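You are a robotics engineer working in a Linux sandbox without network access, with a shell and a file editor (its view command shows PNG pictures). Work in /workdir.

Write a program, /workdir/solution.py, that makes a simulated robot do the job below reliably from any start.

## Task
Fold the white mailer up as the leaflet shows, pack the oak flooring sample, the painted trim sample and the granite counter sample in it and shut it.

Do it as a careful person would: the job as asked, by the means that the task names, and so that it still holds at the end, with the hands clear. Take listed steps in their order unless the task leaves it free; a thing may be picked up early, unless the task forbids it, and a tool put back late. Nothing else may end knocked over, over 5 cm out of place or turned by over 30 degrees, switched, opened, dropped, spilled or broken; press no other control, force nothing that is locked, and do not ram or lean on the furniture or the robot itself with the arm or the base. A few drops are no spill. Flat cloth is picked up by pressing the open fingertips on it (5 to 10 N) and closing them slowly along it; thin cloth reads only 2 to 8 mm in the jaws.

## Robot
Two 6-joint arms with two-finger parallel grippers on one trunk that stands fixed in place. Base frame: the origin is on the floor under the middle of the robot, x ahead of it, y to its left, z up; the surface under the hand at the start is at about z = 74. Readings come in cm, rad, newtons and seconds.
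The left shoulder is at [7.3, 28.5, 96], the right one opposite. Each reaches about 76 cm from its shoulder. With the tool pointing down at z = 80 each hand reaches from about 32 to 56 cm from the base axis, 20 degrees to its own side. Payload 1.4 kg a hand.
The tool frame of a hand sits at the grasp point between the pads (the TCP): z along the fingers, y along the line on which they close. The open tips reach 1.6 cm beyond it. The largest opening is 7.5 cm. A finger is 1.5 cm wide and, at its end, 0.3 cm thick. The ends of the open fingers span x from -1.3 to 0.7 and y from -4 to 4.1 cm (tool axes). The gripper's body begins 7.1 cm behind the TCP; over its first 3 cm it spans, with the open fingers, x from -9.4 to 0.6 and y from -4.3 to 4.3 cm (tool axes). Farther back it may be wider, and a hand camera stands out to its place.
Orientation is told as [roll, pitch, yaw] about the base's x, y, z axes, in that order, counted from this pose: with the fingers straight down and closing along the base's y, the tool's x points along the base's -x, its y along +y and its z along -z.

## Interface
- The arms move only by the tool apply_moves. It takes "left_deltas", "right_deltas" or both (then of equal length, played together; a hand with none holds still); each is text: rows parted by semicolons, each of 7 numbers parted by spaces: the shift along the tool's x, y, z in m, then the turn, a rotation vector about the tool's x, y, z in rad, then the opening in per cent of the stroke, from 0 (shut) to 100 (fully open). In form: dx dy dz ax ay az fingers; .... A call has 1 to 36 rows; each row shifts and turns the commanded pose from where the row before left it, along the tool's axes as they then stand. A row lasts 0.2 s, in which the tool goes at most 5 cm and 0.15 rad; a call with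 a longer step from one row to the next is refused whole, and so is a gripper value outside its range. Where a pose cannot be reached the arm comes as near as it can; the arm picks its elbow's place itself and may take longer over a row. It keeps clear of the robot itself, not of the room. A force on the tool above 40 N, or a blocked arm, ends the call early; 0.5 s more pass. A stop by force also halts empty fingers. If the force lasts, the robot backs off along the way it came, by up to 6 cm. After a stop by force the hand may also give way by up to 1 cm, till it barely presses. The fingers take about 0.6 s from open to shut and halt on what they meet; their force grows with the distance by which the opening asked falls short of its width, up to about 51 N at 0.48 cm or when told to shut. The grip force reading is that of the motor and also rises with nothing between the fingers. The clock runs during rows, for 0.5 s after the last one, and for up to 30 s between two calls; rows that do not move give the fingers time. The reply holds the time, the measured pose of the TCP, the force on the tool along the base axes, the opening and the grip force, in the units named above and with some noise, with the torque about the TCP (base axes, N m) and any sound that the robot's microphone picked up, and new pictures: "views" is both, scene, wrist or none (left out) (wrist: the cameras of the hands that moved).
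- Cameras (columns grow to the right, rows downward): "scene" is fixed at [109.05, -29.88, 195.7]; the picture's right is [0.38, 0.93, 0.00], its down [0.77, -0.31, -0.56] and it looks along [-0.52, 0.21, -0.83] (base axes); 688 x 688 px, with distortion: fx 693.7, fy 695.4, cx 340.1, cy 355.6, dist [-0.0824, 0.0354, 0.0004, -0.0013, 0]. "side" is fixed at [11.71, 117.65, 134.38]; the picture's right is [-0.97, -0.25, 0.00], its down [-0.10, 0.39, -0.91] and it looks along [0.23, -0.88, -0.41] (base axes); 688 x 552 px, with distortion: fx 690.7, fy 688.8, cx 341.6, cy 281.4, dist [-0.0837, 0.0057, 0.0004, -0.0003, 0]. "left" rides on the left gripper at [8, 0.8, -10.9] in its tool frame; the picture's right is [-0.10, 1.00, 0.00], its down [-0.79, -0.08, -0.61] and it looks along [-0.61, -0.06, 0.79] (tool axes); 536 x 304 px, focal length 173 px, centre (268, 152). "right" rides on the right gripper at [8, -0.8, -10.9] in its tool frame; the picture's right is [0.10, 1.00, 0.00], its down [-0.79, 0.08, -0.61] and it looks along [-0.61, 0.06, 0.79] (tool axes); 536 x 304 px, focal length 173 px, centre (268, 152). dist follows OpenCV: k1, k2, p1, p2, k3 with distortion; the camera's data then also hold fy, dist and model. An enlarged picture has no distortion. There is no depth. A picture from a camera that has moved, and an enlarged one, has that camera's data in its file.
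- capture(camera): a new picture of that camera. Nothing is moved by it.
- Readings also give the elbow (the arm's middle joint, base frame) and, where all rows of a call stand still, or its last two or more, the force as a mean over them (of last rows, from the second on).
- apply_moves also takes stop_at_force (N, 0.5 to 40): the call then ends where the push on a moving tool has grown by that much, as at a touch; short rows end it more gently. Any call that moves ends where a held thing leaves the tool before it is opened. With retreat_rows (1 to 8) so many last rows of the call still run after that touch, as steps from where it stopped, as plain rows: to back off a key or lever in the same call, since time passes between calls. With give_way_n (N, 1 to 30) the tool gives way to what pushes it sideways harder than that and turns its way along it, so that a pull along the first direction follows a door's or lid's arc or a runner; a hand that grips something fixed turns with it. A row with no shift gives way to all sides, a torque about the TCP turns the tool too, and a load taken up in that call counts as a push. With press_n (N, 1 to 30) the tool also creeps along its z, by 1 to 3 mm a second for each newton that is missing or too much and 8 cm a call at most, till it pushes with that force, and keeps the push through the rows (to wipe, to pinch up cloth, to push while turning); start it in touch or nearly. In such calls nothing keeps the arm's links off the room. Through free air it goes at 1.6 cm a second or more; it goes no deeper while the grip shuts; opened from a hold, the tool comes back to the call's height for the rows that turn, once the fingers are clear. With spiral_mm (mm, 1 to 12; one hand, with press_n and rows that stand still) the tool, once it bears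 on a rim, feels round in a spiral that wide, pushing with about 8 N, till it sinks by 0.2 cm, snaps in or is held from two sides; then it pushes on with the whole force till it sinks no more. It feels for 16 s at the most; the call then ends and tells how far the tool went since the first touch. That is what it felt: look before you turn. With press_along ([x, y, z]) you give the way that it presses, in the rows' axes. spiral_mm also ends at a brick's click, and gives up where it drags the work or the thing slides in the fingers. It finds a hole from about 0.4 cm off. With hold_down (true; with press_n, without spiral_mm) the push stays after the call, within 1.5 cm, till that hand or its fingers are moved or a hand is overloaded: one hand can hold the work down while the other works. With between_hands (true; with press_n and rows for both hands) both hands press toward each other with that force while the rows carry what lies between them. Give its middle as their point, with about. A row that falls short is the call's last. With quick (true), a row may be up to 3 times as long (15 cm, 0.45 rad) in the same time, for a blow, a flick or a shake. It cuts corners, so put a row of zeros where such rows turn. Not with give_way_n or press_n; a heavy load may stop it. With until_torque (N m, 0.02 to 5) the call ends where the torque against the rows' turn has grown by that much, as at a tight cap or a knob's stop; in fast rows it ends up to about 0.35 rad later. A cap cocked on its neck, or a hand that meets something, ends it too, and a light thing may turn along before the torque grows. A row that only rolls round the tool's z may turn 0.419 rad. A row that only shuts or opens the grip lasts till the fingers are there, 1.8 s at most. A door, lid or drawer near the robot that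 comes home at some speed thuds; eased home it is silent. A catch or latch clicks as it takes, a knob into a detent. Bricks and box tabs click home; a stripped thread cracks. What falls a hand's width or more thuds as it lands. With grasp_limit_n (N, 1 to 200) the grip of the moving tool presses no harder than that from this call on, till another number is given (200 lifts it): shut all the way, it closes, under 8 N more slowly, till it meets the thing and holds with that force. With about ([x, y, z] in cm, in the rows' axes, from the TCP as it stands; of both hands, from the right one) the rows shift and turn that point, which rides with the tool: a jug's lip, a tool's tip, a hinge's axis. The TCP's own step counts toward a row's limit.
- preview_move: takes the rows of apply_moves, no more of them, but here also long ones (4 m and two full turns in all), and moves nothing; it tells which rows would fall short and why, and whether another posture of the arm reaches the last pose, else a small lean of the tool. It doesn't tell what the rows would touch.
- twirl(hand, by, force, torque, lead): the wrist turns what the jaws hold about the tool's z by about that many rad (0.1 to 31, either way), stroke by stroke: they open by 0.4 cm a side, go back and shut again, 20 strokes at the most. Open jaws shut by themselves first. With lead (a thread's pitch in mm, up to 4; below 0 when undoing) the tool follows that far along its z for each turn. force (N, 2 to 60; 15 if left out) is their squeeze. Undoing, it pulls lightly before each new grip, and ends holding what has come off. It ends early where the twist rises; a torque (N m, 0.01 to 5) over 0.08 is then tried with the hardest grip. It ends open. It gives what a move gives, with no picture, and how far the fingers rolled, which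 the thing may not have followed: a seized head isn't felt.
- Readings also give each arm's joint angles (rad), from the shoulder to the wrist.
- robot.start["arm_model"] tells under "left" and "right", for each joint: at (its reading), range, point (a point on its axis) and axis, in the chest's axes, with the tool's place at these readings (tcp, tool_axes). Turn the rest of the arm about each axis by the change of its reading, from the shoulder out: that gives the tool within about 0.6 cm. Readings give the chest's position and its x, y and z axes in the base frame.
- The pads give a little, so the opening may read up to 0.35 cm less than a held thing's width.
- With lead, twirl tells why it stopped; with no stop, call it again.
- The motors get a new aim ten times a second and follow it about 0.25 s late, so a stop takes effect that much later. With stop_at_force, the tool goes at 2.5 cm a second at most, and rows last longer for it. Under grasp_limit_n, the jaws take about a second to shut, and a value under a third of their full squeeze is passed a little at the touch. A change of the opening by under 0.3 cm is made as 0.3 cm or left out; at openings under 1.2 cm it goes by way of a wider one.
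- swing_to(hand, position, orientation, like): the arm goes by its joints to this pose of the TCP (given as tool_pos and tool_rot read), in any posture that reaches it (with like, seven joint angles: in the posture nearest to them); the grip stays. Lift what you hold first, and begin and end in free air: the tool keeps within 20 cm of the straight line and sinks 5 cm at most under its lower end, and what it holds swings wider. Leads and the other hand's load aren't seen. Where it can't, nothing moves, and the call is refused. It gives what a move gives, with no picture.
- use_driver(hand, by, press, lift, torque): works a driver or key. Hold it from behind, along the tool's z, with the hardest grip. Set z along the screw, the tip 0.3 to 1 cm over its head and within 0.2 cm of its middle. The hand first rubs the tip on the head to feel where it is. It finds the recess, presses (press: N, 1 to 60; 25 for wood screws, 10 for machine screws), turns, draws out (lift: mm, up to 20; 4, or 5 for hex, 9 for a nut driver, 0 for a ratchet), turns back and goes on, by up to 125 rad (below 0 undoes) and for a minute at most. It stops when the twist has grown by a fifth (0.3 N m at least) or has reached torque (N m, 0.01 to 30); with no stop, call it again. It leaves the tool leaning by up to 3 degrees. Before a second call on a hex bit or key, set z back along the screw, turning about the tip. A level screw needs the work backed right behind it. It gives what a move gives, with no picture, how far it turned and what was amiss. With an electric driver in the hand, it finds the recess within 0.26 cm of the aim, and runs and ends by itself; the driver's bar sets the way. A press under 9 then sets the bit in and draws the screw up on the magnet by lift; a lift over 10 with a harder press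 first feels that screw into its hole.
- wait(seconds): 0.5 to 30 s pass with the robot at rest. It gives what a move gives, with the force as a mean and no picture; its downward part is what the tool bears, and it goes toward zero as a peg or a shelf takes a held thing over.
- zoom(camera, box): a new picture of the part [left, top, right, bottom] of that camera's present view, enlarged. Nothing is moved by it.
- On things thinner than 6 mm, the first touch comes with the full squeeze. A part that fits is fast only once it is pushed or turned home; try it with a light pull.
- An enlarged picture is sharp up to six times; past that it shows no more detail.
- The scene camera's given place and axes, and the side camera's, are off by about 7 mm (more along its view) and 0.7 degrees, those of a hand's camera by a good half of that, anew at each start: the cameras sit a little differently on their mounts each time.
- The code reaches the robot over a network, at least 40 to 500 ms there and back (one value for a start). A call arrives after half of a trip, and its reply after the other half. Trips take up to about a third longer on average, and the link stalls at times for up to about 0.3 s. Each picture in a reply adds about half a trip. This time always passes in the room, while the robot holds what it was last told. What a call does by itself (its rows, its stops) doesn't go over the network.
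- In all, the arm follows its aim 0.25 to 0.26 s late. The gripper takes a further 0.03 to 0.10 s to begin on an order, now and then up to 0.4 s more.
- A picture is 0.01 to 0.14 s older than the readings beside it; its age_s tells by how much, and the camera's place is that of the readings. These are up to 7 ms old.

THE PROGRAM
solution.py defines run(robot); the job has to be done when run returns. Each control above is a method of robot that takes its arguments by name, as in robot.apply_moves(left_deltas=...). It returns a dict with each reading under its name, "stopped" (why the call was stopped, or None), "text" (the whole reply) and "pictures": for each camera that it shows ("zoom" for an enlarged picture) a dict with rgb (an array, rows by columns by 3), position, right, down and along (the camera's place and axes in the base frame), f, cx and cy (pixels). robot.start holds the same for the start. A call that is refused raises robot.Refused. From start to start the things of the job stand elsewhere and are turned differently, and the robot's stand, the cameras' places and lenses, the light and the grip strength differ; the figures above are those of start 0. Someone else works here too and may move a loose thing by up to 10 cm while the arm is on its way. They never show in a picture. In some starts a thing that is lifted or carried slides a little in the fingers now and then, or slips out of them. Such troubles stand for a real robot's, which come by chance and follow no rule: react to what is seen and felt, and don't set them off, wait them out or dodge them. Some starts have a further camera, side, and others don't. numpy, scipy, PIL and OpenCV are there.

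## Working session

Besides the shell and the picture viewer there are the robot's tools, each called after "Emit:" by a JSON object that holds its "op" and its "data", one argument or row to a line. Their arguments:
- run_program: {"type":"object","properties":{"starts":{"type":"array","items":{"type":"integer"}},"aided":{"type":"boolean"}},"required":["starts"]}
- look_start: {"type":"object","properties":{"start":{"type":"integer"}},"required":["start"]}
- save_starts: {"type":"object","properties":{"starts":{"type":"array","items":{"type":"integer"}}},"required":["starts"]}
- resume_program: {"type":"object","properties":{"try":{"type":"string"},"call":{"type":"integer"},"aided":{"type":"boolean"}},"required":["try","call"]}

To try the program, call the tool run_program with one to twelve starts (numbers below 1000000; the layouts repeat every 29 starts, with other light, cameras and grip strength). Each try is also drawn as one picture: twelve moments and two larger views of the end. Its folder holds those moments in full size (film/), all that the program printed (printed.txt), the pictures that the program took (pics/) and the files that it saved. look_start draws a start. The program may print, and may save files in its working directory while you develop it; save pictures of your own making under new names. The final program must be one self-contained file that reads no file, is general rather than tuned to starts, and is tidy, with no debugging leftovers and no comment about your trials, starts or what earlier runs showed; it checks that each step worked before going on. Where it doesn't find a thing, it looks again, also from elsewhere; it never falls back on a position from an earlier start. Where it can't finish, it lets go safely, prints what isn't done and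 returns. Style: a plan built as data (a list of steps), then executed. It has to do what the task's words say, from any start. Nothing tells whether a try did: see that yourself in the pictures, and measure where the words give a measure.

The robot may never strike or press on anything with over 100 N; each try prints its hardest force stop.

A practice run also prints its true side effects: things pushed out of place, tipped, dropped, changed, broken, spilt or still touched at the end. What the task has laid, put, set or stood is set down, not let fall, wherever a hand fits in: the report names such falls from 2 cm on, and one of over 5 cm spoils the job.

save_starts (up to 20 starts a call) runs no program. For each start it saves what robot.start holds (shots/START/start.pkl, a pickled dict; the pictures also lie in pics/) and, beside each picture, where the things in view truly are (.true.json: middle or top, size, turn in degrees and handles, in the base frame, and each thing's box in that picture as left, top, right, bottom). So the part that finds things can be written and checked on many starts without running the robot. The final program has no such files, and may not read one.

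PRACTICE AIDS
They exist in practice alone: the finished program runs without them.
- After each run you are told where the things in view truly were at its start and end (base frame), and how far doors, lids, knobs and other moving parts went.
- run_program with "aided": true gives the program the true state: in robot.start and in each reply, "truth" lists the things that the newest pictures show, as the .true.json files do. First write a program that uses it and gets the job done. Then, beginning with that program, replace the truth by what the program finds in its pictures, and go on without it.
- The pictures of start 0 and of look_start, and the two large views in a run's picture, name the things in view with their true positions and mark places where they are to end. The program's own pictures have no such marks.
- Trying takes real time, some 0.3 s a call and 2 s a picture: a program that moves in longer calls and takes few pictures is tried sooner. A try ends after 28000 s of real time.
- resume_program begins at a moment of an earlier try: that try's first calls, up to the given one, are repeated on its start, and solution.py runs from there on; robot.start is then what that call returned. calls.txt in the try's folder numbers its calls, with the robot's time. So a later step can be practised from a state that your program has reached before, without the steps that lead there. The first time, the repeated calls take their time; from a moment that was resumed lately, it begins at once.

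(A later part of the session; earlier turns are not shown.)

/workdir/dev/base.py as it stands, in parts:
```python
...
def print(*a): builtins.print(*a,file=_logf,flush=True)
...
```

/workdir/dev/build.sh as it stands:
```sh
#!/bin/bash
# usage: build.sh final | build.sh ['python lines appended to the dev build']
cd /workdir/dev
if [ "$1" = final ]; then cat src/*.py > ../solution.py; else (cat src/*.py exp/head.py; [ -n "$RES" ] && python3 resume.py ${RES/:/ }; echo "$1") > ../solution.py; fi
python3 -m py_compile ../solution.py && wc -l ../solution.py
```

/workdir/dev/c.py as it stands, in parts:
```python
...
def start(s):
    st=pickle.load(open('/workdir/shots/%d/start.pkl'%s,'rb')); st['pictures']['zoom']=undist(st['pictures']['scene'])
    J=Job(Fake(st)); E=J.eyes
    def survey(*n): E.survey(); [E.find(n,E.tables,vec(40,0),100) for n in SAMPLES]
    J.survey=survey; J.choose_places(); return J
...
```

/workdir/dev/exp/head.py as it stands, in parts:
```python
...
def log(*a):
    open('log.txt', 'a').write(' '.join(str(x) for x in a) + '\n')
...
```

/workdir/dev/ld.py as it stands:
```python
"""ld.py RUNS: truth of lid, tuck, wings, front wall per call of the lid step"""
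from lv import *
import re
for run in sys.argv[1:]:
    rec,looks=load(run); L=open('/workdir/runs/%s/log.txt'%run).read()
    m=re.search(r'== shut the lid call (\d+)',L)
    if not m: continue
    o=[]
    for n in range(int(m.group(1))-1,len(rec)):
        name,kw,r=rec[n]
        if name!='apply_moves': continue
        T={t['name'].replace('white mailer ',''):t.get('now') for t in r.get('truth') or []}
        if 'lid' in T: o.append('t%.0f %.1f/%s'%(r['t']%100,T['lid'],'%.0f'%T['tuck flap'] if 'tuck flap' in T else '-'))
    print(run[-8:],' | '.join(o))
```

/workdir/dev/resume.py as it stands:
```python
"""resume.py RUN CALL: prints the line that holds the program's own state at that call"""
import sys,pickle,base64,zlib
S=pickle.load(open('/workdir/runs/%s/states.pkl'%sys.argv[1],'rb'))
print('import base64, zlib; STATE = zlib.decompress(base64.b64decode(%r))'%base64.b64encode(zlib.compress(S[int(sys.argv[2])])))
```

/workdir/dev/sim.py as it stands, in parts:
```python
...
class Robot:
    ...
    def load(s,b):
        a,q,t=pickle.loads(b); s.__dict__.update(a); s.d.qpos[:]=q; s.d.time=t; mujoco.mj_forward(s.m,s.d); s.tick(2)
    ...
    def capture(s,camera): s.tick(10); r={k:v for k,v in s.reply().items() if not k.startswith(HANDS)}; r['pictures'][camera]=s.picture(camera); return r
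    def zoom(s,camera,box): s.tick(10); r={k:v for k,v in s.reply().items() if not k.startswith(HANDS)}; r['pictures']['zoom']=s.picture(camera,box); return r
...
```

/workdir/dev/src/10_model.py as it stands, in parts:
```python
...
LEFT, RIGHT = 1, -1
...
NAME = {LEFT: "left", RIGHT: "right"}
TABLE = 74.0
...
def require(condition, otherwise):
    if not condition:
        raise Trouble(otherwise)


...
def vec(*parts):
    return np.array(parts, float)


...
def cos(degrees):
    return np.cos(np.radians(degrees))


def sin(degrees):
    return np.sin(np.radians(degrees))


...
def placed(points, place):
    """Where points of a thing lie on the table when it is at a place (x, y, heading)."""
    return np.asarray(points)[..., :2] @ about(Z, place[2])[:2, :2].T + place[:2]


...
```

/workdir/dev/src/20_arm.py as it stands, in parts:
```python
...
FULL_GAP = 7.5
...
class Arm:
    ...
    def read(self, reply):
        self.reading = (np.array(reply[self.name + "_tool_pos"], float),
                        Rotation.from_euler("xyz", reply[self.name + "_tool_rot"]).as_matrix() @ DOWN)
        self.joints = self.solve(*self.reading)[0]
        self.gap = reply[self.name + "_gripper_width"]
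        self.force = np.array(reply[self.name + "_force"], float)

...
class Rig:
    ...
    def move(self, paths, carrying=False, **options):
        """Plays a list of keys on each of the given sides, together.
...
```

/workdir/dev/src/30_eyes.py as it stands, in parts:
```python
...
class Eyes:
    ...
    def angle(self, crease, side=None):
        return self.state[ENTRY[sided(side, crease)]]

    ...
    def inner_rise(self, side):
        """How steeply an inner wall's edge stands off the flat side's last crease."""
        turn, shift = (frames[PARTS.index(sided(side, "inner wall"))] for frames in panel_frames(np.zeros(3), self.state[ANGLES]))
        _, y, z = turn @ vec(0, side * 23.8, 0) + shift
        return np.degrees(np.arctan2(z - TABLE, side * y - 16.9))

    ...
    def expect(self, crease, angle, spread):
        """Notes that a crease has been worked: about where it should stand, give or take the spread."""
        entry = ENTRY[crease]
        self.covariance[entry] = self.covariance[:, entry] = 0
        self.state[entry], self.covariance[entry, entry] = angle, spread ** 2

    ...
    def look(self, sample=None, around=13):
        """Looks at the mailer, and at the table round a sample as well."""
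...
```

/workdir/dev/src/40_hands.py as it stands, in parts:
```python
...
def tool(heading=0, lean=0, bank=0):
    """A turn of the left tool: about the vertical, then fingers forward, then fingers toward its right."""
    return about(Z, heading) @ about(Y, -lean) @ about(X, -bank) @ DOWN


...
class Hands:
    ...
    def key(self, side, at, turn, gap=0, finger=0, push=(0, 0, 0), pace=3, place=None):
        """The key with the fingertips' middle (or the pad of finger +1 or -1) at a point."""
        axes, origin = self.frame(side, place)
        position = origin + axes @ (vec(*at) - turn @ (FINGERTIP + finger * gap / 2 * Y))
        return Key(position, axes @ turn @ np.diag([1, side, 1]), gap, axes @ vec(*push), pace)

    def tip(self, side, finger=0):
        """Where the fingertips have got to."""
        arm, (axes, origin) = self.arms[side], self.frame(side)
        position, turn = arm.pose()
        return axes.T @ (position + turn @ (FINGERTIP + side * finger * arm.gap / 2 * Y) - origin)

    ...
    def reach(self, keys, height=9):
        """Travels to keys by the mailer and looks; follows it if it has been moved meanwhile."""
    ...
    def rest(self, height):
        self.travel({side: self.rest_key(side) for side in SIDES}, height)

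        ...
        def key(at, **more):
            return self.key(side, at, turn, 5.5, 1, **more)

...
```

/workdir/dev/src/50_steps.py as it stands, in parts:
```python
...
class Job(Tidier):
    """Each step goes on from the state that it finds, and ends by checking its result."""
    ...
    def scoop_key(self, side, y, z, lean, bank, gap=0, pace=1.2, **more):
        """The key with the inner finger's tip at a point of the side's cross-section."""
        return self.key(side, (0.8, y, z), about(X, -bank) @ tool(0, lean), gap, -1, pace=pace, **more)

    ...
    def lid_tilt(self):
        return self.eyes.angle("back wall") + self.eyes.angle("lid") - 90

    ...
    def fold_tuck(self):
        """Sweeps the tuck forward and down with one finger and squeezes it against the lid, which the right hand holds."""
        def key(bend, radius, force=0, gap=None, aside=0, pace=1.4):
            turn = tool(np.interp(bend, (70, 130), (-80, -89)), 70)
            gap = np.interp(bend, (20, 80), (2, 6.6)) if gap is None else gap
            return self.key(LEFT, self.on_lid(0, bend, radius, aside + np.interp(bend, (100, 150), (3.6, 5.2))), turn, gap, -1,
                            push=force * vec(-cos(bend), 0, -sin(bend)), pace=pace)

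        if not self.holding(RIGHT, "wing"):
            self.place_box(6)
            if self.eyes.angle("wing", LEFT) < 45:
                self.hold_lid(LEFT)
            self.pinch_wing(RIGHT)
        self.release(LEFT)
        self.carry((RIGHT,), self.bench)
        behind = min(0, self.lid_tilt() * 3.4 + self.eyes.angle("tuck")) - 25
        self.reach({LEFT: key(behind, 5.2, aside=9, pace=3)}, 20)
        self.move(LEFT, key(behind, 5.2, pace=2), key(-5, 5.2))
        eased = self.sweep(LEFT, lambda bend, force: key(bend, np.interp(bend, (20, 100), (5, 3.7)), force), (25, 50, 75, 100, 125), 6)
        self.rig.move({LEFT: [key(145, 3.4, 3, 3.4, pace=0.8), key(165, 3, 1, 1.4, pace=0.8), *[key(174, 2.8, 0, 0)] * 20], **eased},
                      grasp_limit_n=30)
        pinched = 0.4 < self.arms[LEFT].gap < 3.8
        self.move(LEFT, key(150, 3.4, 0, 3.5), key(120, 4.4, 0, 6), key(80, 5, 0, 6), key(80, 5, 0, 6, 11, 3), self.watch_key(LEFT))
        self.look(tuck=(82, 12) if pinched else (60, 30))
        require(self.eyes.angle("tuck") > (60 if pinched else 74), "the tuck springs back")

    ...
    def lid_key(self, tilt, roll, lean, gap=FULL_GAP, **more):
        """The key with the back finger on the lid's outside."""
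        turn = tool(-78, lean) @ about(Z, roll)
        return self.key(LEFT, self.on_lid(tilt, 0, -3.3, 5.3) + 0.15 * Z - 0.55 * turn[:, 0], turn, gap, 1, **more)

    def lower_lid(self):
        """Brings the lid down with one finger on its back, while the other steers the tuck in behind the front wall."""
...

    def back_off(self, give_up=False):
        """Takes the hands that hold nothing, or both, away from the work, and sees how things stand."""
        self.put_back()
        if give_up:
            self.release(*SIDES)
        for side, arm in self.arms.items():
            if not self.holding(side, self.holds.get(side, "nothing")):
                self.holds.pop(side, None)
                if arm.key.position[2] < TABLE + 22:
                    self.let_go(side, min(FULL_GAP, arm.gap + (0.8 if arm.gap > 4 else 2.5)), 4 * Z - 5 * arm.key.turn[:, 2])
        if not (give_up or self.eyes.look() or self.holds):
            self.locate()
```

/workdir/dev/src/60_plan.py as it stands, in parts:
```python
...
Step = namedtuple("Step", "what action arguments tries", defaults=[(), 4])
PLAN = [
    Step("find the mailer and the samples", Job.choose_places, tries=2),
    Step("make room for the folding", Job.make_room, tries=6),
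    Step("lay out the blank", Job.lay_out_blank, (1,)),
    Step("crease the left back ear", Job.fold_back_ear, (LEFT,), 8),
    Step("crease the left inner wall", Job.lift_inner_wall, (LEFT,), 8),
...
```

```bash
cd /workdir; cut -c1-150 runs/049_start130/log.txt | grep -v back_off; cd dev; python3 ld.py 049_start130; python3 - <<'E'
import pickle
for run in ('048_start130','049_start130'):
    rec,_=pickle.load(open('/workdir/runs/%s/rec.pkl'%run,'rb'))
    for n,(name,kw,r) in enumerate(rec):
        T={t['name'].replace('white mailer ',''):t for t in r.get('truth') or []}
        if name=='apply_moves' and 'lid' in T and T['lid']['now']>55: print(run,n,round(r['t']),{k[:7]:T[k].get('now') for k in T if any(w in k for w in('lid','tuck','front wall'))},[T[k]['centre'] for k in T if 'gran' in k],T.get('white mailer',{}).get('centre'),r['left_force'])
E
```

```text
== shut the lid call 0 t524
  L0 c4 t527 reach<lower_lid q0.78 [38.5  0.2 -2.9] d [-0.3 -0.9 -0.9]
  L1 c9 t532 lower_lid<shut_lid q0.77 [38.2  0.2  0. ] d [-0.1 -0.8 -1. ] lid=23(21) tuck=112(126)
  L2 c13 t536 lower_lid<shut_lid q0.76 [36.5  0.3 -4.7] d [-0.3 -0.8 -0.7] lid=40(39) tuck=114(134)
     call 14 stopped in row 4 (left hand): the held thing left the tool; the commanded pose is now the measured one
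     call 15 stopped in row 1 (left hand): the held thing left the tool; the commanded pose is now the measured one
  L3 c19 t541 lower_lid<shut_lid q0.73 [35.8  0.2 -3.5] d [-0.2 -0.7 -0.5] lid=69(69) tuck=120(127)
     truth {'lid': 73.9, 'tuck': 102.3}
  L4 c26 t552 shut_lid q0.87 [35.7  0.1 -3.3] d [-0.3 -0.9 -0.3] tuck=100(102)
  TROUBLE the lid springs up @ shut_lid call 26 | l tip [-11.3  36.2  16.5] gap 7.49 F [ 0.4  0.3 -1.7] | r tip [-6.5 37.  16.5] gap 7.49 F [ 3.2 -0.6
== shut the lid attempt 1 call 31 t557
  L6 c35 t561 reach<shut_lid q0.85 [35.7  0.1 -3.6] d [-0.3 -0.9 -0.6]
     truth {'lid': 77.0, 'tuck': 100.4}
  L7 c43 t603 shut_lid q0.76 [35.7  0.2 -3.3] d [-0.3 -0.8 -0.3] lid=77(77) tuck=88(100) low=87(90) lw=98(90)
  TROUBLE the lid springs up @ shut_lid call 43 | l tip [-10.4  36.5  16.2] gap 7.49 F [-0.1  0.1 -0.7] | r tip [-6.5 37.7 15.9] gap 7.49 F [ 0.5 -0.2
== shut the lid attempt 2 call 48 t608
  L9 c52 t612 reach<shut_lid q0.76 [35.7 -0.1 -3.6] d [-0.3 -1.1 -0.6]
     truth {'lid': 76.9, 'tuck': 100.5}
  L10 c60 t654 shut_lid q0.74 [35.7  0.2 -3.3] d [-0.3 -0.7 -0.3] rw=103(92)
  TROUBLE the lid springs up @ shut_lid call 60 | l tip [-10.3  36.2  16.3] gap 7.49 F [ 0.4 -0.3 -0.2] | r tip [-6.5 37.7 15.7] gap 7.49 F [ 0.2 -1. 
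== shut the lid attempt 3 call 65 t660
  L12 c69 t664 reach<shut_lid q0.77 [35.7 -0.  -3.6] d [-0.3 -0.9 -0.6]
     truth {'lid': 77.1, 'tuck': 100.4}
  L13 c77 t706 shut_lid q0.76 [35.7  0.2 -3.3] d [-0.3 -0.7 -0.3] lw=105(90)
  TROUBLE the lid springs up @ shut_lid call 77 | l tip [-10.7  36.3  16.4] gap 7.49 F [-0.2  0.8 -1.5] | r tip [-6.4 37.7 15.8] gap 7.49 F [ 0.2 -0.5
GAVE UP
END t706 calls 77
start130 t27 -1.3/88 | t30 1.3/90 | t32 21.3/125 | t36 38.4/137 | t38 46.0/136 | t40 64.6/129 | t41 69.2/127 | t44 91.5/90 | t46 91.5/90 | t48 73.9/102 | t52 73.9/102 | t55 73.9/102 | t57 73.9/102 | t61 73.9/102 | t64 85.6/94 | t67 91.5/91 | t100 77.0/100 | t3 77.0/100 | t6 77.0/100 | t8 77.0/100 | t12 77.0/100 | t15 85.7/94 | t18 91.5/90 | t51 76.9/100 | t54 76.9/100 | t58 76.9/100 | t60 76.9/100 | t64 76.9/100 | t67 86.3/93 | t70 91.5/90 | t3 77.1/100 | t6 77.1/100
048_start130 15 540 {'left li': 94.1, 'tuck fl': 133.1, 'lid': 57.8, 'front w': 89.5} [[39.5, 0.8, 78.3]] [37.9, 1.0, 74.1] [-1.9, 1.1, 0.0]
048_start130 16 541 {'left li': 94.1, 'tuck fl': 129.7, 'lid': 66.2, 'front w': 89.5} [[39.4, 0.8, 78.3]] [37.8, 1.0, 74.1] [-1.7, -1.0, 2.7]
048_start130 20 545 {'front w': 89.3, 'lid': 91.5, 'tuck fl': 89.6, 'left li': 94.1, 'right l': 93.7} [[39.4, 0.8, 78.3]] [37.8, 1.0, 74.1] [-3.8, 3.2, 5.3]
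048_start130 21 548 {'front w': 89.3, 'tuck fl': 89.5, 'lid': 91.5, 'left li': 94.1, 'right l': 93.7} [[39.4, 0.8, 78.3]] [37.8, 1.0, 74.1] [-1.9, 2.6, 17.2]
048_start130 23 580 {'left li': 94.1, 'lid': 90.6, 'tuck fl': 89.1, 'front w': 89.3} [[39.4, 0.8, 78.3]] [37.8, 1.0, 74.1] [-1.4, -1.0, -2.3]
049_start130 15 540 {'left li': 90.0, 'tuck fl': 129.1, 'lid': 64.6, 'front w': 89.5, 'right l': 91.5} [[38.4, 0.5, 78.3]] [36.1, 0.9, 74.1] [0.2, 1.2, 0.9]
049_start130 16 541 {'left li': 90.0, 'tuck fl': 127.3, 'lid': 69.2, 'front w': 89.5, 'right l': 91.5} [[38.3, 0.6, 78.3]] [36.0, 0.9, 74.1] [-1.8, -2.6, 0.9]
049_start130 20 544 {'lid': 91.5, 'front w': 89.3, 'tuck fl': 89.9, 'left li': 90.0, 'right l': 91.5} [[38.3, 0.6, 78.3]] [36.0, 1.0, 74.1] [-4.5, 2.8, 5.6]
049_start130 21 546 {'lid': 91.5, 'front w': 89.3, 'tuck fl': 89.8, 'left li': 90.0, 'right l': 91.5} [[38.3, 0.6, 78.3]] [36.0, 1.0, 74.1] [-3.0, 2.8, 16.0]
049_start130 22 548 {'left li': 90.0, 'lid': 73.9, 'tuck fl': 102.3, 'front w': 89.3, 'right l': 91.5} [[38.3, 0.6, 78.3]] [36.0, 1.0, 74.1] [-0.6, -0.6, -1.6]
049_start130 23 552 {'right l': 91.5, 'left li': 90.0, 'tuck fl': 102.3, 'lid': 73.9, 'front w': 89.3} [[38.3, 0.6, 78.3]] [36.0, 1.0, 74.1] [0.4, 0.3, -1.7]
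049_start130 27 555 {'right l': 91.5, 'left li': 90.0, 'tuck fl': 102.3, 'lid': 73.9, 'front w': 89.3} [[38.3, 0.6, 78.3]] [36.0, 1.0, 74.1] [0.2, -1.4, -3.1]
049_start130 28 557 {'right l': 91.5, 'left li': 90.0, 'tuck fl': 102.3, 'lid': 73.9, 'front w': 89.3} [[38.3, 0.6, 78.3]] [36.0, 1.0, 74.1] [1.5, 0.1, 0.2]
049_start130 32 561 {'lid': 73.9, 'tuck fl': 102.3, 'left li': 90.0, 'front w': 89.3, 'right l': 91.5} [[38.3, 0.6, 78.3]] [36.0, 1.0, 74.1] [0.1, -0.1, 1.2]
049_start130 36 564 {'tuck fl': 93.9, 'lid': 85.6, 'front w': 89.4, 'left li': 90.0, 'right l': 91.5} [[38.3, 0.6, 78.3]] [36.0, 1.0, 74.1] [0.2, 0.0, 3.0]
049_start130 37 567 {'lid': 91.5, 'front w': 89.3, 'tuck fl': 90.6, 'left li': 90.0, 'right l': 91.5} [[38.3, 0.6, 78.3]] [36.0, 1.0, 74.1] [-2.1, 1.4, 17.0]
049_start130 39 600 {'left li': 90.0, 'lid': 77.0, 'tuck fl': 100.4, 'front w': 89.3, 'right l': 91.5} [[38.3, 0.6, 78.3]] [36.0, 1.0, 74.1] [-3.3, 0.0, -1.9]
049_start130 40 603 {'left li': 90.0, 'right l': 91.5, 'tuck fl': 100.4, 'lid': 77.0, 'front w': 89.3} [[38.3, 0.6, 78.3]] [36.0, 1.0, 74.1] [-0.1, 0.1, -0.7]
049_start130 44 606 {'right l': 91.5, 'left li': 90.0, 'tuck fl': 100.4, 'lid': 77.0, 'front w': 89.3} [[38.3, 0.6, 78.3]] [36.0, 1.0, 74.1] [-0.5, -0.2, -2.7]
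049_start130 45 608 {'right l': 91.5, 'left li': 90.0, 'tuck fl': 100.4, 'lid': 77.0, 'front w': 89.3} [[38.3, 0.6, 78.3]] [36.0, 1.0, 74.1] [0.1, 0.1, -0.9]
049_start130 49 612 {'lid': 77.0, 'tuck fl': 100.4, 'left li': 90.0, 'front w': 89.3, 'right l': 91.5} [[38.3, 0.6, 78.3]] [36.0, 1.0, 74.1] [0.6, -0.3, 2.9]
049_start130 53 615 {'tuck fl': 93.7, 'lid': 85.7, 'front w': 89.4, 'left li': 90.0, 'right l': 91.5} [[38.3, 0.6, 78.3]] [36.0, 1.0, 74.1] [0.3, 0.2, 3.7]
049_start130 54 618 {'front w': 89.3, 'tuck fl': 90.5, 'lid': 91.5, 'left li': 90.0, 'right l': 91.5} [[38.3, 0.6, 78.3]] [36.0, 1.0, 74.1] [-4.4, 2.9, 19.1]
049_start130 56 651 {'left li': 90.0, 'lid': 76.9, 'tuck fl': 100.5, 'front w': 89.3, 'right l': 91.5} [[38.3, 0.6, 78.3]] [36.0, 0.9, 74.1] [-4.1, -0.8, -1.2]
049_start130 57 654 {'left li': 90.0, 'right l': 91.5, 'tuck fl': 100.5, 'lid': 76.9, 'front w': 89.3} [[38.3, 0.6, 78.3]] [36.0, 0.9, 74.1] [0.4, -0.3, -0.2]
049_start130 61 658 {'right l': 91.5, 'left li': 90.0, 'tuck fl': 100.5, 'lid': 76.9, 'front w': 89.3} [[38.3, 0.6, 78.3]] [36.0, 0.9, 74.1] [-0.4, -1.3, -2.9]
049_start130 62 660 {'right l': 91.5, 'left li': 90.0, 'tuck fl': 100.5, 'lid': 76.9, 'front w': 89.3} [[38.3, 0.6, 78.3]] [36.0, 0.9, 74.1] [0.6, -0.5, -0.2]
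049_start130 66 664 {'lid': 76.9, 'tuck fl': 100.5, 'left li': 90.0, 'front w': 89.3, 'right l': 91.5} [[38.3, 0.6, 78.3]] [36.0, 0.9, 74.1] [0.9, -0.1, 2.4]
049_start130 70 667 {'tuck fl': 93.2, 'lid': 86.3, 'front w': 89.4, 'left li': 90.0, 'right l': 91.5} [[38.3, 0.6, 78.3]] [36.0, 0.9, 74.1] [0.0, 0.4, 2.2]
049_start130 71 670 {'front w': 89.3, 'tuck fl': 90.5, 'lid': 91.5, 'left li': 90.0, 'right l': 91.5} [[38.3, 0.6, 78.3]] [36.0, 0.9, 74.1] [-2.4, 2.3, 17.0]
049_start130 73 703 {'left li': 90.0, 'lid': 77.1, 'tuck fl': 100.4, 'front w': 89.3, 'right l': 91.5} [[38.3, 0.6, 78.3]] [36.0, 0.9, 74.1] [-1.1, -1.8, -2.9]
049_start130 74 706 {'left li': 90.0, 'right l': 91.5, 'tuck fl': 100.4, 'lid': 77.1, 'front w': 89.3} [[38.3, 0.6, 78.3]] [36.0, 0.9, 74.1] [-0.2, 0.8, -1.5]
```

```bash
cd /workdir/dev; cat > exp/l1.py <<'E'
def shut_lid(self):
    def T(tag): log('     truth', tag, {n: self.rig.robot.T[n][1].get('now') for n in ('lid', 'tuck', 'left wing', 'right wing')}, self.tip(LEFT, 1), self.arms[LEFT].force)
    self.lower_lid()
    for k, pace in enumerate((1.5, 0.1, 0.1, 1.5, 0.05, 0.3)):
        self.move(LEFT, self.lid_key(90, -10, 45, pace=1), *[self.lid_key(90, -10, 45, push=-12 * Z)] * 10); T('pressed')
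        if pace < 1:
            self.move(LEFT, *[self.lid_key(90, -10, 45, push=-f * Z) for f in np.linspace(12, 0, 16)]); T('eased')
            for tilt in (86, 82, 76):
                self.move(LEFT, self.lid_key(tilt, -10, 45, pace=pace)); T('at %d' % tilt)
        self.move(LEFT, *([self.lid_key(90, -10, 45)] if pace > 1 else []), self.key(LEFT, (-3, 8, 14), tool(-78, 45), FULL_GAP, pace=1.5)); T('off %.2f' % pace)
        self.move(LEFT, self.lid_key(50, -10, 45))
PLAN[-1] = Step("shut the lid", shut_lid, tries=1)
E
RES=047_start130:357 ./build.sh "$(cat exp/l1.py)"
```

```text
1957 ../solution.py
```

Emit:
{"op": "resume_program", "data": {
  "try": "047_start130",
  "call": 357,
  "aided": true
}}

```text
start 130: the program ran to its end; ended at 623 s after 53 calls; force stops 0; side effects: none; picture: runs/050_start130/film.png
truly, at the start (base frame, cm): white mailer middle [41.3, 10.7, 74.1], turned -101.0 degrees; oak flooring sample middle [39.4, 47.0, 74.8], turned 150.0 degrees; white mailer inside top [41.7, 10.6, 74.3], turned -101.0 degrees; painted trim sample middle [64.0, -12.5, 74.8], turned -4.0 degrees; granite counter sample middle [44.6, -21.1, 74.8], turned 40.0 degrees; white mailer left front ear middle [34.8, 23.5, 74.1], turned to -0.0 degrees (shut 90.0, open 0.0); white mailer front wall middle [32.5, 12.4, 74.1], turned to -0.0 degrees (shut 90.0, open 0.0); white mailer left outer wall middle [43.7, 23.3, 74.1], turned to -0.0 degrees (shut 90.0, open 0.0); white mailer left wall top middle [44.4, 27.2, 74.1], turned to 0.0 degrees (shut 90.0, open 0.0); white mailer left inner wall middle [45.2, 30.9, 74.1], turned to 0.0 degrees (shut 90.0, open 0.0); white mailer left back ear middle [52.1, 20.2, 74.1],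 turned to 0.0 degrees (shut 90.0, open 0.0); white mailer right front ear middle [30.5, 1.2, 74.1], turned to -0.0 degrees (shut 90.0, open 0.0); white mailer back wall middle [50.1, 9.0, 74.1], turned to -0.0 degrees (shut 90.0, open 0.0); white mailer right outer wall middle [38.8, -2.0, 74.1], turned to -0.0 degrees (shut 90.0, open 0.0); white mailer left lid wing middle [60.7, 18.0, 74.1], turned to 0.0 degrees (shut 90.0, open 0.0); white mailer right wall top middle [38.1, -5.8, 74.1], turned to 0.0 degrees (shut 90.0, open 0.0)
truly, at the end (base frame, cm): white mailer middle [36.6, 1.1, 74.1], turned -86.0 degrees; painted trim sample middle [38.0, 0.9, 76.7], turned 93.0 degrees; granite counter sample middle [38.3, 0.8, 78.3], turned 97.0 degrees; white mailer left wall top middle [36.0, 10.1, 81.3], turned to 89.3 degrees (shut 90.0, open 0.0); white mailer lid middle [36.6, 1.1, 81.1], turned to 91.0 degrees (shut 90.0, open 0.0); white mailer left lid wing middle [36.3, 9.3, 78.4], turned to 89.2 degrees (shut 90.0, open 0.0); white mailer tuck flap middle [31.5, 0.7, 77.7], turned to 88.6 degrees (shut 90.0, open 0.0); white mailer front wall middle [31.2, 0.7, 77.7], turned to 89.3 degrees (shut 90.0, open 0.0); white mailer left outer wall middle [36.0, 10.4, 77.7], turned to 89.6 degrees (shut 90.0, open 0.0); white mailer back wall middle [41.9, 1.4, 77.7], turned to 91.0 degrees (shut 90.0, open 0.0); white mailer right wall top middle [37.2, -7.9, 81.3], turned to 90.1 degrees (shut 90.0, open 0.0); white mailer right outer wall middle [37.2, -8.3, 77.7], turned to 89.6 degrees (shut 90.0, open 0.0); white mailer right inner wall middle [37.1, -7.6, 77.8], turned to 89.3 degrees (shut 90.0, open 0.0)
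truly, parts that move: white mailer left front ear turns from 90 (shut) to 0 (open) degrees: -0 at the start, -0 to 89.5 on the way, 89.5 at the end; white mailer front wall turns from 90 (shut) to 0 (open) degrees: -0 at the start, -0 to 89.5 on the way, 89.3 at the end; white mailer left outer wall turns from 90 (shut) to 0 (open) degrees: -0 at the start, -0 to 89.6 on the way, 89.6 at the end; white mailer left wall top turns from 90 (shut) to 0 (open) degrees: 0 at the start, 0 to 89.3 on the way, 89.3 at the end; white mailer left inner wall turns from 90 (shut) to 0 (open) degrees: 0 at the start, 0 to 90.1 on the way, 90.1 at the end; white mailer left back ear turns from 90 (shut) to 0 (open) degrees: 0 at the start, 0 to 0 on the way, 0 at the end; white mailer right front ear turns from 90 (shut) to 0 (open) degrees: -0 at the start, -0 to 89.5 on the way, 89.5 at the end; white mailer back wall turns from 90 (shut) to 0 (open) degrees: -0 at the start, -0 to 91.1 on the way, 91 at the end
```

```bash
cd /workdir; cut -c1-190 runs/050_start130/log.txt
```

```text
== shut the lid call 0 t524
  L0 c4 t527 reach<lower_lid q0.78 [38.5  0.2 -2.9] d [-0.3 -0.9 -0.9]
  L1 c9 t532 lower_lid<shut_lid q0.78 [38.1  0.2 -0.4] d [-0.3 -0.8 -1.4] lid=22(20) tuck=113(124)
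     call 10 stopped in row 5 (left hand): the held thing left the tool; the commanded pose is now the measured one
  L2 c14 t536 lower_lid<shut_lid q0.72 [37.2  0.2  0.6] d [-0.3 -0.7 -1.4] lid=40(39) tuck=115(134)
  L3 c18 t539 lower_lid<shut_lid q0.69 [36.6  0.4  1.1] d [-0.2 -0.7 -0.9] lid=63(64) tuck=122(135)
     truth pressed {'lid': 91.5, 'tuck': 89.3, 'left wing': 89.2, 'right wing': 94.7} [-1.6  5.   7.3] [-1.9  2.6 16. ]
     truth off 1.50 {'lid': 75.6, 'tuck': 101.3, 'left wing': 89.2, 'right wing': 94.7} [ 0.3  9.  13.5] [-1.2  0.3 -1.1]
     truth pressed {'lid': 91.5, 'tuck': 90.4, 'left wing': 89.2, 'right wing': 94.7} [-1.6  5.1  7.3] [-2.8  2.1 18.1]
     truth eased {'lid': 91.5, 'tuck': 90.3, 'left wing': 89.2, 'right wing': 94.7} [-1.5  4.9  7.6] [-1.5  0.2  2.7]
     truth at 86 {'lid': 90.5, 'tuck': 89.2, 'left wing': 89.2, 'right wing': 94.7} [-1.9  5.2  7.8] [ 0.4 -0.2  0.6]
     truth at 82 {'lid': 90.3, 'tuck': 89.4, 'left wing': 89.2, 'right wing': 94.7} [-2.1  5.3  8.1] [ 2.  -3.3 -3.1]
     truth at 76 {'lid': 90.3, 'tuck': 89.4, 'left wing': 89.2, 'right wing': 94.7} [-1.9  5.2  8.9] [ 0.4 -0.5 -1.8]
     truth off 0.10 {'lid': 90.3, 'tuck': 89.4, 'left wing': 89.2, 'right wing': 94.7} [ 0.1  8.9 13.3] [ 0. -1.  0.]
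     truth pressed {'lid': 91.5, 'tuck': 88.9, 'left wing': 89.2, 'right wing': 94.7} [-2.1  5.5  7.3] [-5.1  4.1 21.9]
     truth eased {'lid': 91.5, 'tuck': 88.8, 'left wing': 89.2, 'right wing': 94.7} [-2.   5.2  7.6] [-2.6  3.4  6.6]
     truth at 86 {'lid': 90.9, 'tuck': 88.7, 'left wing': 89.2, 'right wing': 94.7} [-2.1  5.3  7.8] [-2.5  1.7 -2.3]
     truth at 82 {'lid': 90.9, 'tuck': 88.8, 'left wing': 89.2, 'right wing': 94.7} [-2.1  5.2  8.1] [-1.4  0.1 -2.8]
     truth at 76 {'lid': 90.9, 'tuck': 88.8, 'left wing': 89.2, 'right wing': 94.7} [-2.   5.3  8.8] [-3.1 -0.5 -2.5]
     truth off 0.10 {'lid': 90.9, 'tuck': 88.8, 'left wing': 89.2, 'right wing': 94.7} [ 0.   9.  13.7] [ 0.2 -1.3 -1.1]
     truth pressed {'lid': 91.5, 'tuck': 88.6, 'left wing': 89.2, 'right wing': 94.7} [-2.1  5.3  7.3] [-2.8  3.7 20.3]
     truth off 1.50 {'lid': 90.8, 'tuck': 88.9, 'left wing': 89.2, 'right wing': 94.7} [ 0.1  8.9 13.6] [-5.1 -0.1 -1. ]
     truth pressed {'lid': 91.5, 'tuck': 88.7, 'left wing': 89.2, 'right wing': 94.7} [-2.4  5.4  7.3] [-3.7  4.  20.3]
     truth eased {'lid': 91.5, 'tuck': 88.6, 'left wing': 89.2, 'right wing': 94.7} [-2.2  5.2  7.6] [0.1 2.3 4.6]
     truth at 86 {'lid': 91.0, 'tuck': 88.7, 'left wing': 89.2, 'right wing': 94.7} [-2.3  5.2  7.7] [ 1.5 -0.3 -1.3]
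     truth at 82 {'lid': 91.0, 'tuck': 88.7, 'left wing': 89.2, 'right wing': 94.7} [-2.2  5.2  8.2] [-0.8 -1.1 -2.5]
     truth at 76 {'lid': 91.0, 'tuck': 88.7, 'left wing': 89.2, 'right wing': 94.7} [-1.9  5.1  8.9] [-0.8 -0.3 -1.6]
     truth off 0.05 {'lid': 91.0, 'tuck': 88.7, 'left wing': 89.2, 'right wing': 94.7} [ 0.1  8.7 13.4] [-0.9 -0.2  0.3]
     truth pressed {'lid': 91.5, 'tuck': 88.6, 'left wing': 89.2, 'right wing': 94.7} [-2.4  5.3  7.3] [-2.6  3.3 19. ]
     truth eased {'lid': 91.5, 'tuck': 88.6, 'left wing': 89.2, 'right wing': 94.7} [-2.3  5.1  7.5] [-0.4  2.1  6. ]
     truth at 86 {'lid': 91.1, 'tuck': 88.6, 'left wing': 89.2, 'right wing': 94.7} [-2.3  5.   7.7] [ 0.6 -0.5 -0.7]
     truth at 82 {'lid': 91.0, 'tuck': 88.6, 'left wing': 89.2, 'right wing': 94.7} [-2.2  5.   8.2] [ 0.2 -1.  -3. ]
     truth at 76 {'lid': 91.0, 'tuck': 88.6, 'left wing': 89.2, 'right wing': 94.7} [-1.9  5.1  9. ] [-2.4  1.4  0. ]
     truth off 0.30 {'lid': 91.0, 'tuck': 88.6, 'left wing': 89.2, 'right wing': 94.7} [-0.1  8.6 13.6] [-0.8 -2.2 -1.3]
END t623 calls 53
```

```bash
cd /workdir/dev
python3 - <<'E'
p='src/50_steps.py'; s=open(p).read()
old=s[s.index("    def shut_lid(self):"):s.index("    def back_off(")]
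new='''    def shut_lid(self):
        """Presses the lid home and lets it go slowly: only the tuck's friction holds it, and a jerk would throw it up."""
        if self.lid_tilt() < 62:
            self.lower_lid()
        else:
            self.reach({LEFT: self.lid_key(50, -10, 45)}, 14)
            self.move(LEFT, self.lid_key(90, -10, 45, pace=1))
        self.move(LEFT, *(self.lid_key(90, -10, 45, push=-force * Z) for force in (*[12] * 15, *np.linspace(12, 0, 18))),
                  self.lid_key(76, -10, 45, pace=0.08), self.key(LEFT, (-3, 8, 14), tool(-78, 45), FULL_GAP, pace=1.5))
        self.expect(LEFT, lid=(85, 22), tuck=(92, 8))
        self.rest(14)
        self.look()
        require(self.lid_tilt() > 82 and self.eyes.angle("tuck") > 72, "the lid springs up")

'''
s=s.replace(old,new)
old='''        self.rig.move({LEFT: [key(145, 3.4, 3, 3.4, pace=0.8), key(165, 3, 1, 1.4, pace=0.8), *[key(174, 2.8, 0, 0)] * 20], **eased},
                      grasp_limit_n=30)
'''
new='''        gap = 2.4 - 0.5 * self.attempt
        self.rig.move({LEFT: [key(145, 3.4, 3, 3.4, pace=0.8), key(165, 3, 1, gap, pace=0.8), *[key(174, 2.8, 0, gap)] * 20], **eased},
                      grasp_limit_n=30)
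'''
assert old in s; s=s.replace(old,new)
open(p,'w').write(s)
E
sed -n 1,204p src/20_arm.py | sed -n '/^class Rig/,$p'; grep -n "def look" -A28 src/30_eyes.py | head -60
```

```text
class Rig:
    """Plays keys on the two arms."""

    def __init__(self, robot):
        self.robot, self.reply, self.clicks = robot, robot.start, 0
        self.arms = {side: Arm(side, robot.start) for side in SIDES}

    def take(self, reply):
        self.reply = reply
        self.clicks += (reply.get("heard") or "").count("click")
        for arm in self.arms.values():
            arm.read(reply)
        return reply

    def move(self, paths, carrying=False, **options):
        """Plays a list of keys on each of the given sides, together.

        Card that gives way in the jaws ends a call like a lost load; unless a load is carried, the move goes on.
        """
        rows = {side: self.arms[side].between(keys) for side, keys in paths.items()}
        count = max(map(len, rows.values()))
        rows = {side: keys + keys[-1:] * (count - len(keys)) for side, keys in rows.items()}
        for first in range(0, count, 36):
            deltas, trail = {}, {}
            for side, keys in rows.items():
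                arm = self.arms[side]
                trail[side], texts = [(arm.told, arm.key, arm.aim)], []
                for key in keys[first:first + 36]:
                    texts.append(arm.row(key))
                    trail[side].append((arm.told, arm.key, arm.aim))
                deltas[NAME[side] + "_deltas"] = ";".join(texts)
            reply = self.take(self.robot.apply_moves(**deltas, **options))
            if reply["stopped"]:
                for side, arm in self.arms.items():
                    arm.told, arm.adrift = arm.reading, True
                    if side in rows:
                        arm.take_over(arm.key.gap)
                given = re.search(r"row (\d+).*held thing left", reply["stopped"])
                if carrying or not given:
                    raise Trouble(reply["stopped"])
                done = min(first + int(given[1]), count - 1)
                rest = {side: [arm.key] for side, arm in self.arms.items() if arm.key.push.any()}
                for side, keys in rows.items():
                    self.arms[side].key, rest[side] = keys[done], keys[done:]
                return self.move(rest, count == 1, **options)
            short = re.findall(r"(left|right) hand out of reach.*?row (\d+).*?short by ([\d.]+) cm and ([\d.]+) rad", reply["text"])
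            if short:
                row, lacks = min(int(found[1]) for found in short), {name: (float(cm), float(rad)) for name, _, cm, rad in short}
                for side in rows:
                    self.arms[side].fall_back(trail[side][row - 1], trail[side][row], lacks.get(NAME[side], (0, 0)))
                raise Trouble("the %s hand fell short" % short[0][0])

    def allows(self, side, *keys):
        """Whether an arm can be told these keys; a hard push takes its order far beyond where the hand stands."""
        arm = copy(self.arms[side])
        rows = ";".join(map(arm.row, arm.between(keys)))
        return "fall short" not in self.robot.preview_move(**{arm.name + "_deltas": rows})["text"]

    def settle(self, side):
        """In free air, takes up what the arm lacks to its key. After a stop, it is the last order that is in doubt."""
        arm = self.arms[side]
        if arm.adrift:
            arm.told, arm.adrift = arm.chain(arm.joints + arm.trim + arm.lead)[:2], False
        elif arm.aim[2] > 0.75:
            arm.trim = np.clip(arm.trim + 0.4 * (arm.aim - arm.joints - arm.offset), -0.05, 0.05)

    def wait(self, seconds):
        self.take(self.robot.wait(seconds=seconds))


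222:    def look(self, sample=None, around=13):
223-        """Looks at the mailer, and at the table round a sample as well."""
224-        middle, radius = vec(*placed((5, 0), self.place), TABLE + 5), 30
225-        if sample:
226-            beyond = vec(*self.samples[sample][:2], TABLE) - middle
227-            more = max(0, np.linalg.norm(beyond) + around + 1 - radius) / 2
228-            middle, radius = middle + more * unit(beyond), radius + more
229-        self.shoot(middle, radius)
230-        return self.update(15, 30)
231-
232-    def survey(self):
233-        """Looks over the whole table, and keeps the views for finding things on it."""
234-        self.shoot(vec(45, 0, TABLE), 65)
235-        seen = self.update(100, 180)
236-        self.tables += [(view, self.state.copy()) for view in self.views]
237-        return seen
238-
239-    def outline(self, name):
240-        return placed(sample_outline(name), self.samples[name])
241-
242-    def find(self, name, tables, near, radius):
243-        """Notes a sample's place on the table beside the mailer, if the views show it within the radius."""
244-        total = weight = 0
245-        for view, state in tables:
246-            colours, weights = view.table(state, 0.65 * THICKNESS)
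247-            own, wood = likeness(colours, SAMPLES[name].colour), likeness(colours, "wood")
248-            taken = footprint([outline + state[:2] for outline in shadow(state, view.position)]) & (likeness(colours, "grey") > own / 2)
249-            for other in self.samples.keys() - {name}:
250-                taken |= footprint([self.outline(other)], 1) & (likeness(colours, SAMPLES[other].colour) > own / 2)
```

```bash
cd /workdir/dev; cat > exp/j1.py <<'E'
def T(self, side, tag):
    R = self.rig.robot
    log('     ', tag, [R.T[NAME[side] + ' ' + n][1].get('now') if R.T[NAME[side] + ' ' + n][0] == R.n else None for n in ('outer wall', 'wall top', 'inner wall')], 'tip', self.tip(side, -1), 'F', self.arms[side].force, R.T['white mailer'][1]['centre'])
def shot(self, tag):
    R = self.rig.robot
    for cam in ('scene', 'side'):
        if cam in R.start['pictures']:
            p = R.start['pictures'][cam]; q = vec(*placed((0, 15), self.eyes.place), TABLE + 6) - p['position']
            u, v = (p['cx'] + p['f'] * (q @ p['right']) / (q @ p['along']), p['cy'] + p['f'] * (q @ p['down']) / (q @ p['along']))
            cv2.imwrite('j_%s_%s.png' % (tag, cam), R.zoom(camera=cam, box=[int(u - 70), int(v - 70), int(u + 70), int(v + 70)])['pictures']['zoom']['rgb'][..., ::-1])
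def raise_side(self, side):
    def by_foot(angle):
        ray = vec(0, cos(angle), sin(angle))
        return self.scoop_key(side, *(vec(0, 9.33, 0.15) + 8.1 * ray)[1:], 10, 48, push=-3 * ray)
    edge = 16.9 + 6.9 * cos(max(25, self.eyes.inner_rise(side)))
    self.reach({side: self.scoop_key(side, edge + 2.5, 3.5, 10, 48)}, 10)
    self.move(side, self.scoop_key(side, edge + 1, 0.9, 10, 48), self.scoop_key(side, 18.6, 0.8, 10, 48), *map(by_foot, (5, 15, 25, 35, 45, 55, 65, 65))); T(self, side, 'foot')
    for n, point in enumerate(PATH):
        self.move(side, self.scoop_key(side, point[0] + DY, point[1] + DZ, *point[2:])); T(self, side, point)
        if n in SHOTS: shot(self, n)
    raise KeyboardInterrupt
Job.raise_side = raise_side
DY, DZ, SHOTS = 0, 0, (2, 4, 5, 6)
PATH = [(17.5, 5.5, 10, 48), (18, 1.3, 10, 50), (15.2, 1, 10, 52), (14.7, 3.7, 16, 56), (13.6, 6.8, 24, 64, 3), (11.8, 10, 34, 64, 6.4), (8.8, 10.9, 42, 58, 7), (6, 10, 42, 50, 6.4)]
E
RES=047_start127:168 ./build.sh "$(cat exp/j1.py)"; ls ../runs/047_start127/pics | head -5
```

```text
1971 ../solution.py
000_left.json
000_left.png
000_right.json
000_right.png
000_scene.json
```

Emit:
{"op": "resume_program", "data": {
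  "try": "047_start127",
  "call": 168,
  "aided": true
}}

```text
start 127: the program ran to its end; ended at 310 s after 13 calls; force stops 0; side effects: sample box right back ear is still touched; sample box left inner is still touched; picture: runs/051_start127/film.png
truly, at the start (base frame, cm): white mailer middle [42.4, -3.4, 74.1], turned -101.0 degrees; oak flooring sample middle [57.6, 37.0, 74.8], turned -24.0 degrees; white mailer inside top [42.8, -3.5, 74.3], turned -101.0 degrees; painted trim sample middle [72.7, -24.2, 74.8], turned 117.0 degrees; granite counter sample middle [46.4, -35.5, 74.8], turned -72.0 degrees; white mailer left front ear middle [36.0, 9.5, 74.1], turned to -0.0 degrees (shut 90.0, open 0.0); white mailer front wall middle [33.6, -1.7, 74.1], turned to -0.0 degrees (shut 90.0, open 0.0); white mailer left outer wall middle [44.9, 9.2, 74.1], turned to -0.0 degrees (shut 90.0, open 0.0); white mailer left wall top middle [45.6, 13.0, 74.1], turned to 0.0 degrees (shut 90.0, open 0.0); white mailer right front ear middle [31.5, -12.9, 74.1], turned to -0.0 degrees (shut 90.0, open 0.0); white mailer left inner wall middle [46.4, 16.8, 74.1], turned to 0.0 degrees (shut 90.0, open 0.0); white mailer right outer wall middle [39.9, -16.1, 74.1], turned to -0.0 degrees (shut 90.0, open 0.0); white mailer right wall top middle [39.1, -19.9, 74.1], turned to 0.0 degrees (shut 90.0, open 0.0); white mailer right inner wall middle [38.4, -23.6, 74.1], turned to 0.0 degrees (shut 90.0, open 0.0); white mailer left back ear middle [53.2, 6.0, 74.1], turned to 0.0 degrees (shut 90.0, open 0.0); white mailer right back ear middle [48.8, -16.3, 74.1], turned to 0.0 degrees (shut 90.0, open 0.0)
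truly, at the end (base frame, cm): white mailer middle [40.0, -4.4, 74.2], turned -83.0 degrees; oak flooring sample middle [57.6, 37.0, 74.8], turned -24.0 degrees; white mailer inside top [40.4, -4.3, 74.3], turned -83.0 degrees; painted trim sample middle [58.6, -30.0, 74.8], turned 112.0 degrees; granite counter sample middle [46.4, -35.5, 74.8], turned -72.0 degrees; white mailer right back ear middle [44.0, -12.3, 77.5], turned to 104.9 degrees (shut 90.0, open 0.0); white mailer left wall top middle [38.5, 8.0, 80.9], turned to 11.7 degrees (shut 90.0, open 0.0); white mailer left inner wall middle [38.3, 9.4, 84.4], turned to -9.0 degrees (shut 90.0, open 0.0); white mailer right front ear middle [38.1, -13.9, 77.6], turned to 84.6 degrees (shut 90.0, open 0.0); white mailer left outer wall middle [38.7, 6.4, 77.4], turned to 64.5 degrees (shut 90.0, open 0.0); white mailer right outer wall middle [41.6, -17.2, 74.2], turned to -0.0 degrees (shut 90.0, open 0.0); white mailer left back ear middle [41.7, 4.9, 77.4], turned to 89.2 degrees (shut 90.0, open 0.0); white mailer right lid wing middle [46.2, -14.5, 86.4], turned to 0.0 degrees (shut 90.0, open 0.0); white mailer left front ear middle [35.9, 4.2, 77.6], turned to 88.8 degrees (shut 90.0, open 0.0); white mailer back wall middle [45.2, -3.7, 77.7], turned to 92.6 degrees (shut 90.0, open 0.0); white mailer left lid wing middle [43.5, 7.0, 86.4], turned to -0.8 degrees (shut 90.0, open 0.0)
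truly, parts that move: white mailer left front ear turns from 90 (shut) to 0 (open) degrees: -0 at the start, -72.4 to 89 on the way, 88.8 at the end; white mailer front wall turns from 90 (shut) to 0 (open) degrees: -0 at the start, -0 to 159.5 on the way, 89.7 at the end; white mailer left outer wall turns from 90 (shut) to 0 (open) degrees: -0 at the start, -0 to 71.3 on the way, 64.5 at the end; white mailer left wall top turns from 90 (shut) to 0 (open) degrees: 0 at the start, 0 to 13.8 on the way, 11.7 at the end; white mailer right front ear turns from 90 (shut) to 0 (open) degrees: -0 at the start, -72.4 to 84.8 on the way, 84.6 at the end; white mailer left inner wall turns from 90 (shut) to 0 (open) degrees: 0 at the start, -20 to 34 on the way, -9 at the end; white mailer right outer wall turns from 90 (shut) to 0 (open) degrees: -0 at the start, -3.8 to 1.2 on the way, -0 at the end; white mailer right wall top turns from 90 (shut) to 0 (open) degrees: 0 at the start, 0 to 13.9 on the way, 12.2 at the end
```

```bash
cd /workdir; cut -c1-190 runs/051_start127/log.txt; ls runs/051_start127
```

```text
== roll the left side over and lock it call 0 t288
  L0 c4 t290 reach<raise_side q0.84 [40.  -0.3 -0.5] d [ 0.1 -0.7 -1.5]
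      foot [53.8, 10.2, 18.6] tip [ 0.3 13.6  6.5] F [-0.2  4.4  1.5] [39.8, 0.0, 74.1]
      (17.5, 5.5, 10, 48) [24.9, 12.0, 27.5] tip [ 1.  17.5  5.6] F [-2.7 -1.   0.7] [39.8, 0.0, 74.1]
      (18, 1.3, 10, 50) [23.7, 12.0, 27.5] tip [ 1.1 18.   1.5] F [-1.3  0.3  2.8] [39.8, 0.0, 74.1]
      (15.2, 1, 10, 52) [23.7, 12.0, 27.5] tip [ 0.7 15.1  1. ] F [-1.5  0.7  1.3] [39.8, 0.0, 74.1]
      (14.7, 3.7, 16, 56) [34.6, 12.1, 28.5] tip [ 0.8 14.7  3.6] F [ 3.2  0.7 -2.4] [39.8, 0.0, 74.1]
      (13.6, 6.8, 24, 64, 3) [54.4, 8.6, 19.0] tip [ 0.8 13.8  6.2] F [0.2 1.9 1.7] [39.8, 0.1, 74.2]
      (11.8, 10, 34, 64, 6.4) [69.4, 4.2, -13.0] tip [ 0.7 12.4  8.5] F [ 1.   2.7 -8.5] [39.7, 0.1, 74.4]
      (8.8, 10.9, 42, 58, 7) [71.3, 6.3, -20.0] tip [-0.2 10.   8.4] F [ 0.1  6.7 -8.4] [39.6, -2.3, 74.2]
      (6, 10, 42, 50, 6.4) [64.6, 11.7, -9.3] tip [0.3 8.4 7.6] F [-4.5 14.4 -3.2] [40.0, -4.4, 74.2]
STOP
END t310 calls 13
calls.txt
film
film.png
log.txt
pics
printed.txt
rec.pkl
solution.py
states.pkl
```

```bash
cd /workdir/dev; ls ../runs/047_start127/pics | grep -c side; python3 - <<'E'
p='exp/j1.py'; s=open(p).read()
a=s.index("def shot"); b=s.index("def raise_side")
s=s[:a]+'''def shot(self, tag):
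    R = self.rig.robot
    for cam in ('scene', 'side', 'left', 'right'):
        try:
            p = R.capture(camera=cam)['pictures'][cam]
        except Exception as e: continue
        if cam in ('left', 'right'): cv2.imwrite('j_%s_%s.png' % (tag, cam), p['rgb'][..., ::-1]); continue
        q = vec(*placed((0, 16), self.eyes.place), TABLE + 8) - p['position']
        u, v = (p['cx'] + p['f'] * (q @ p['right']) / (q @ p['along']), p['cy'] + p['f'] * (q @ p['down']) / (q @ p['along']))
        cv2.imwrite('j_%s_%s.png' % (tag, cam), R.zoom(camera=cam, box=[int(u - 55), int(v - 55), int(u + 55), int(v + 55)])['pictures']['zoom']['rgb'][..., ::-1])
'''+s[b:]
s=s.replace("(2, 4, 5, 6)","(3, 4, 5)").replace(", (8.8, 10.9, 42, 58, 7), (6, 10, 42, 50, 6.4)]","]")
open(p,'w').write(s)
E
RES=047_start127:168 ./build.sh "$(cat exp/j1.py)"
```

```text
2
1974 ../solution.py
```

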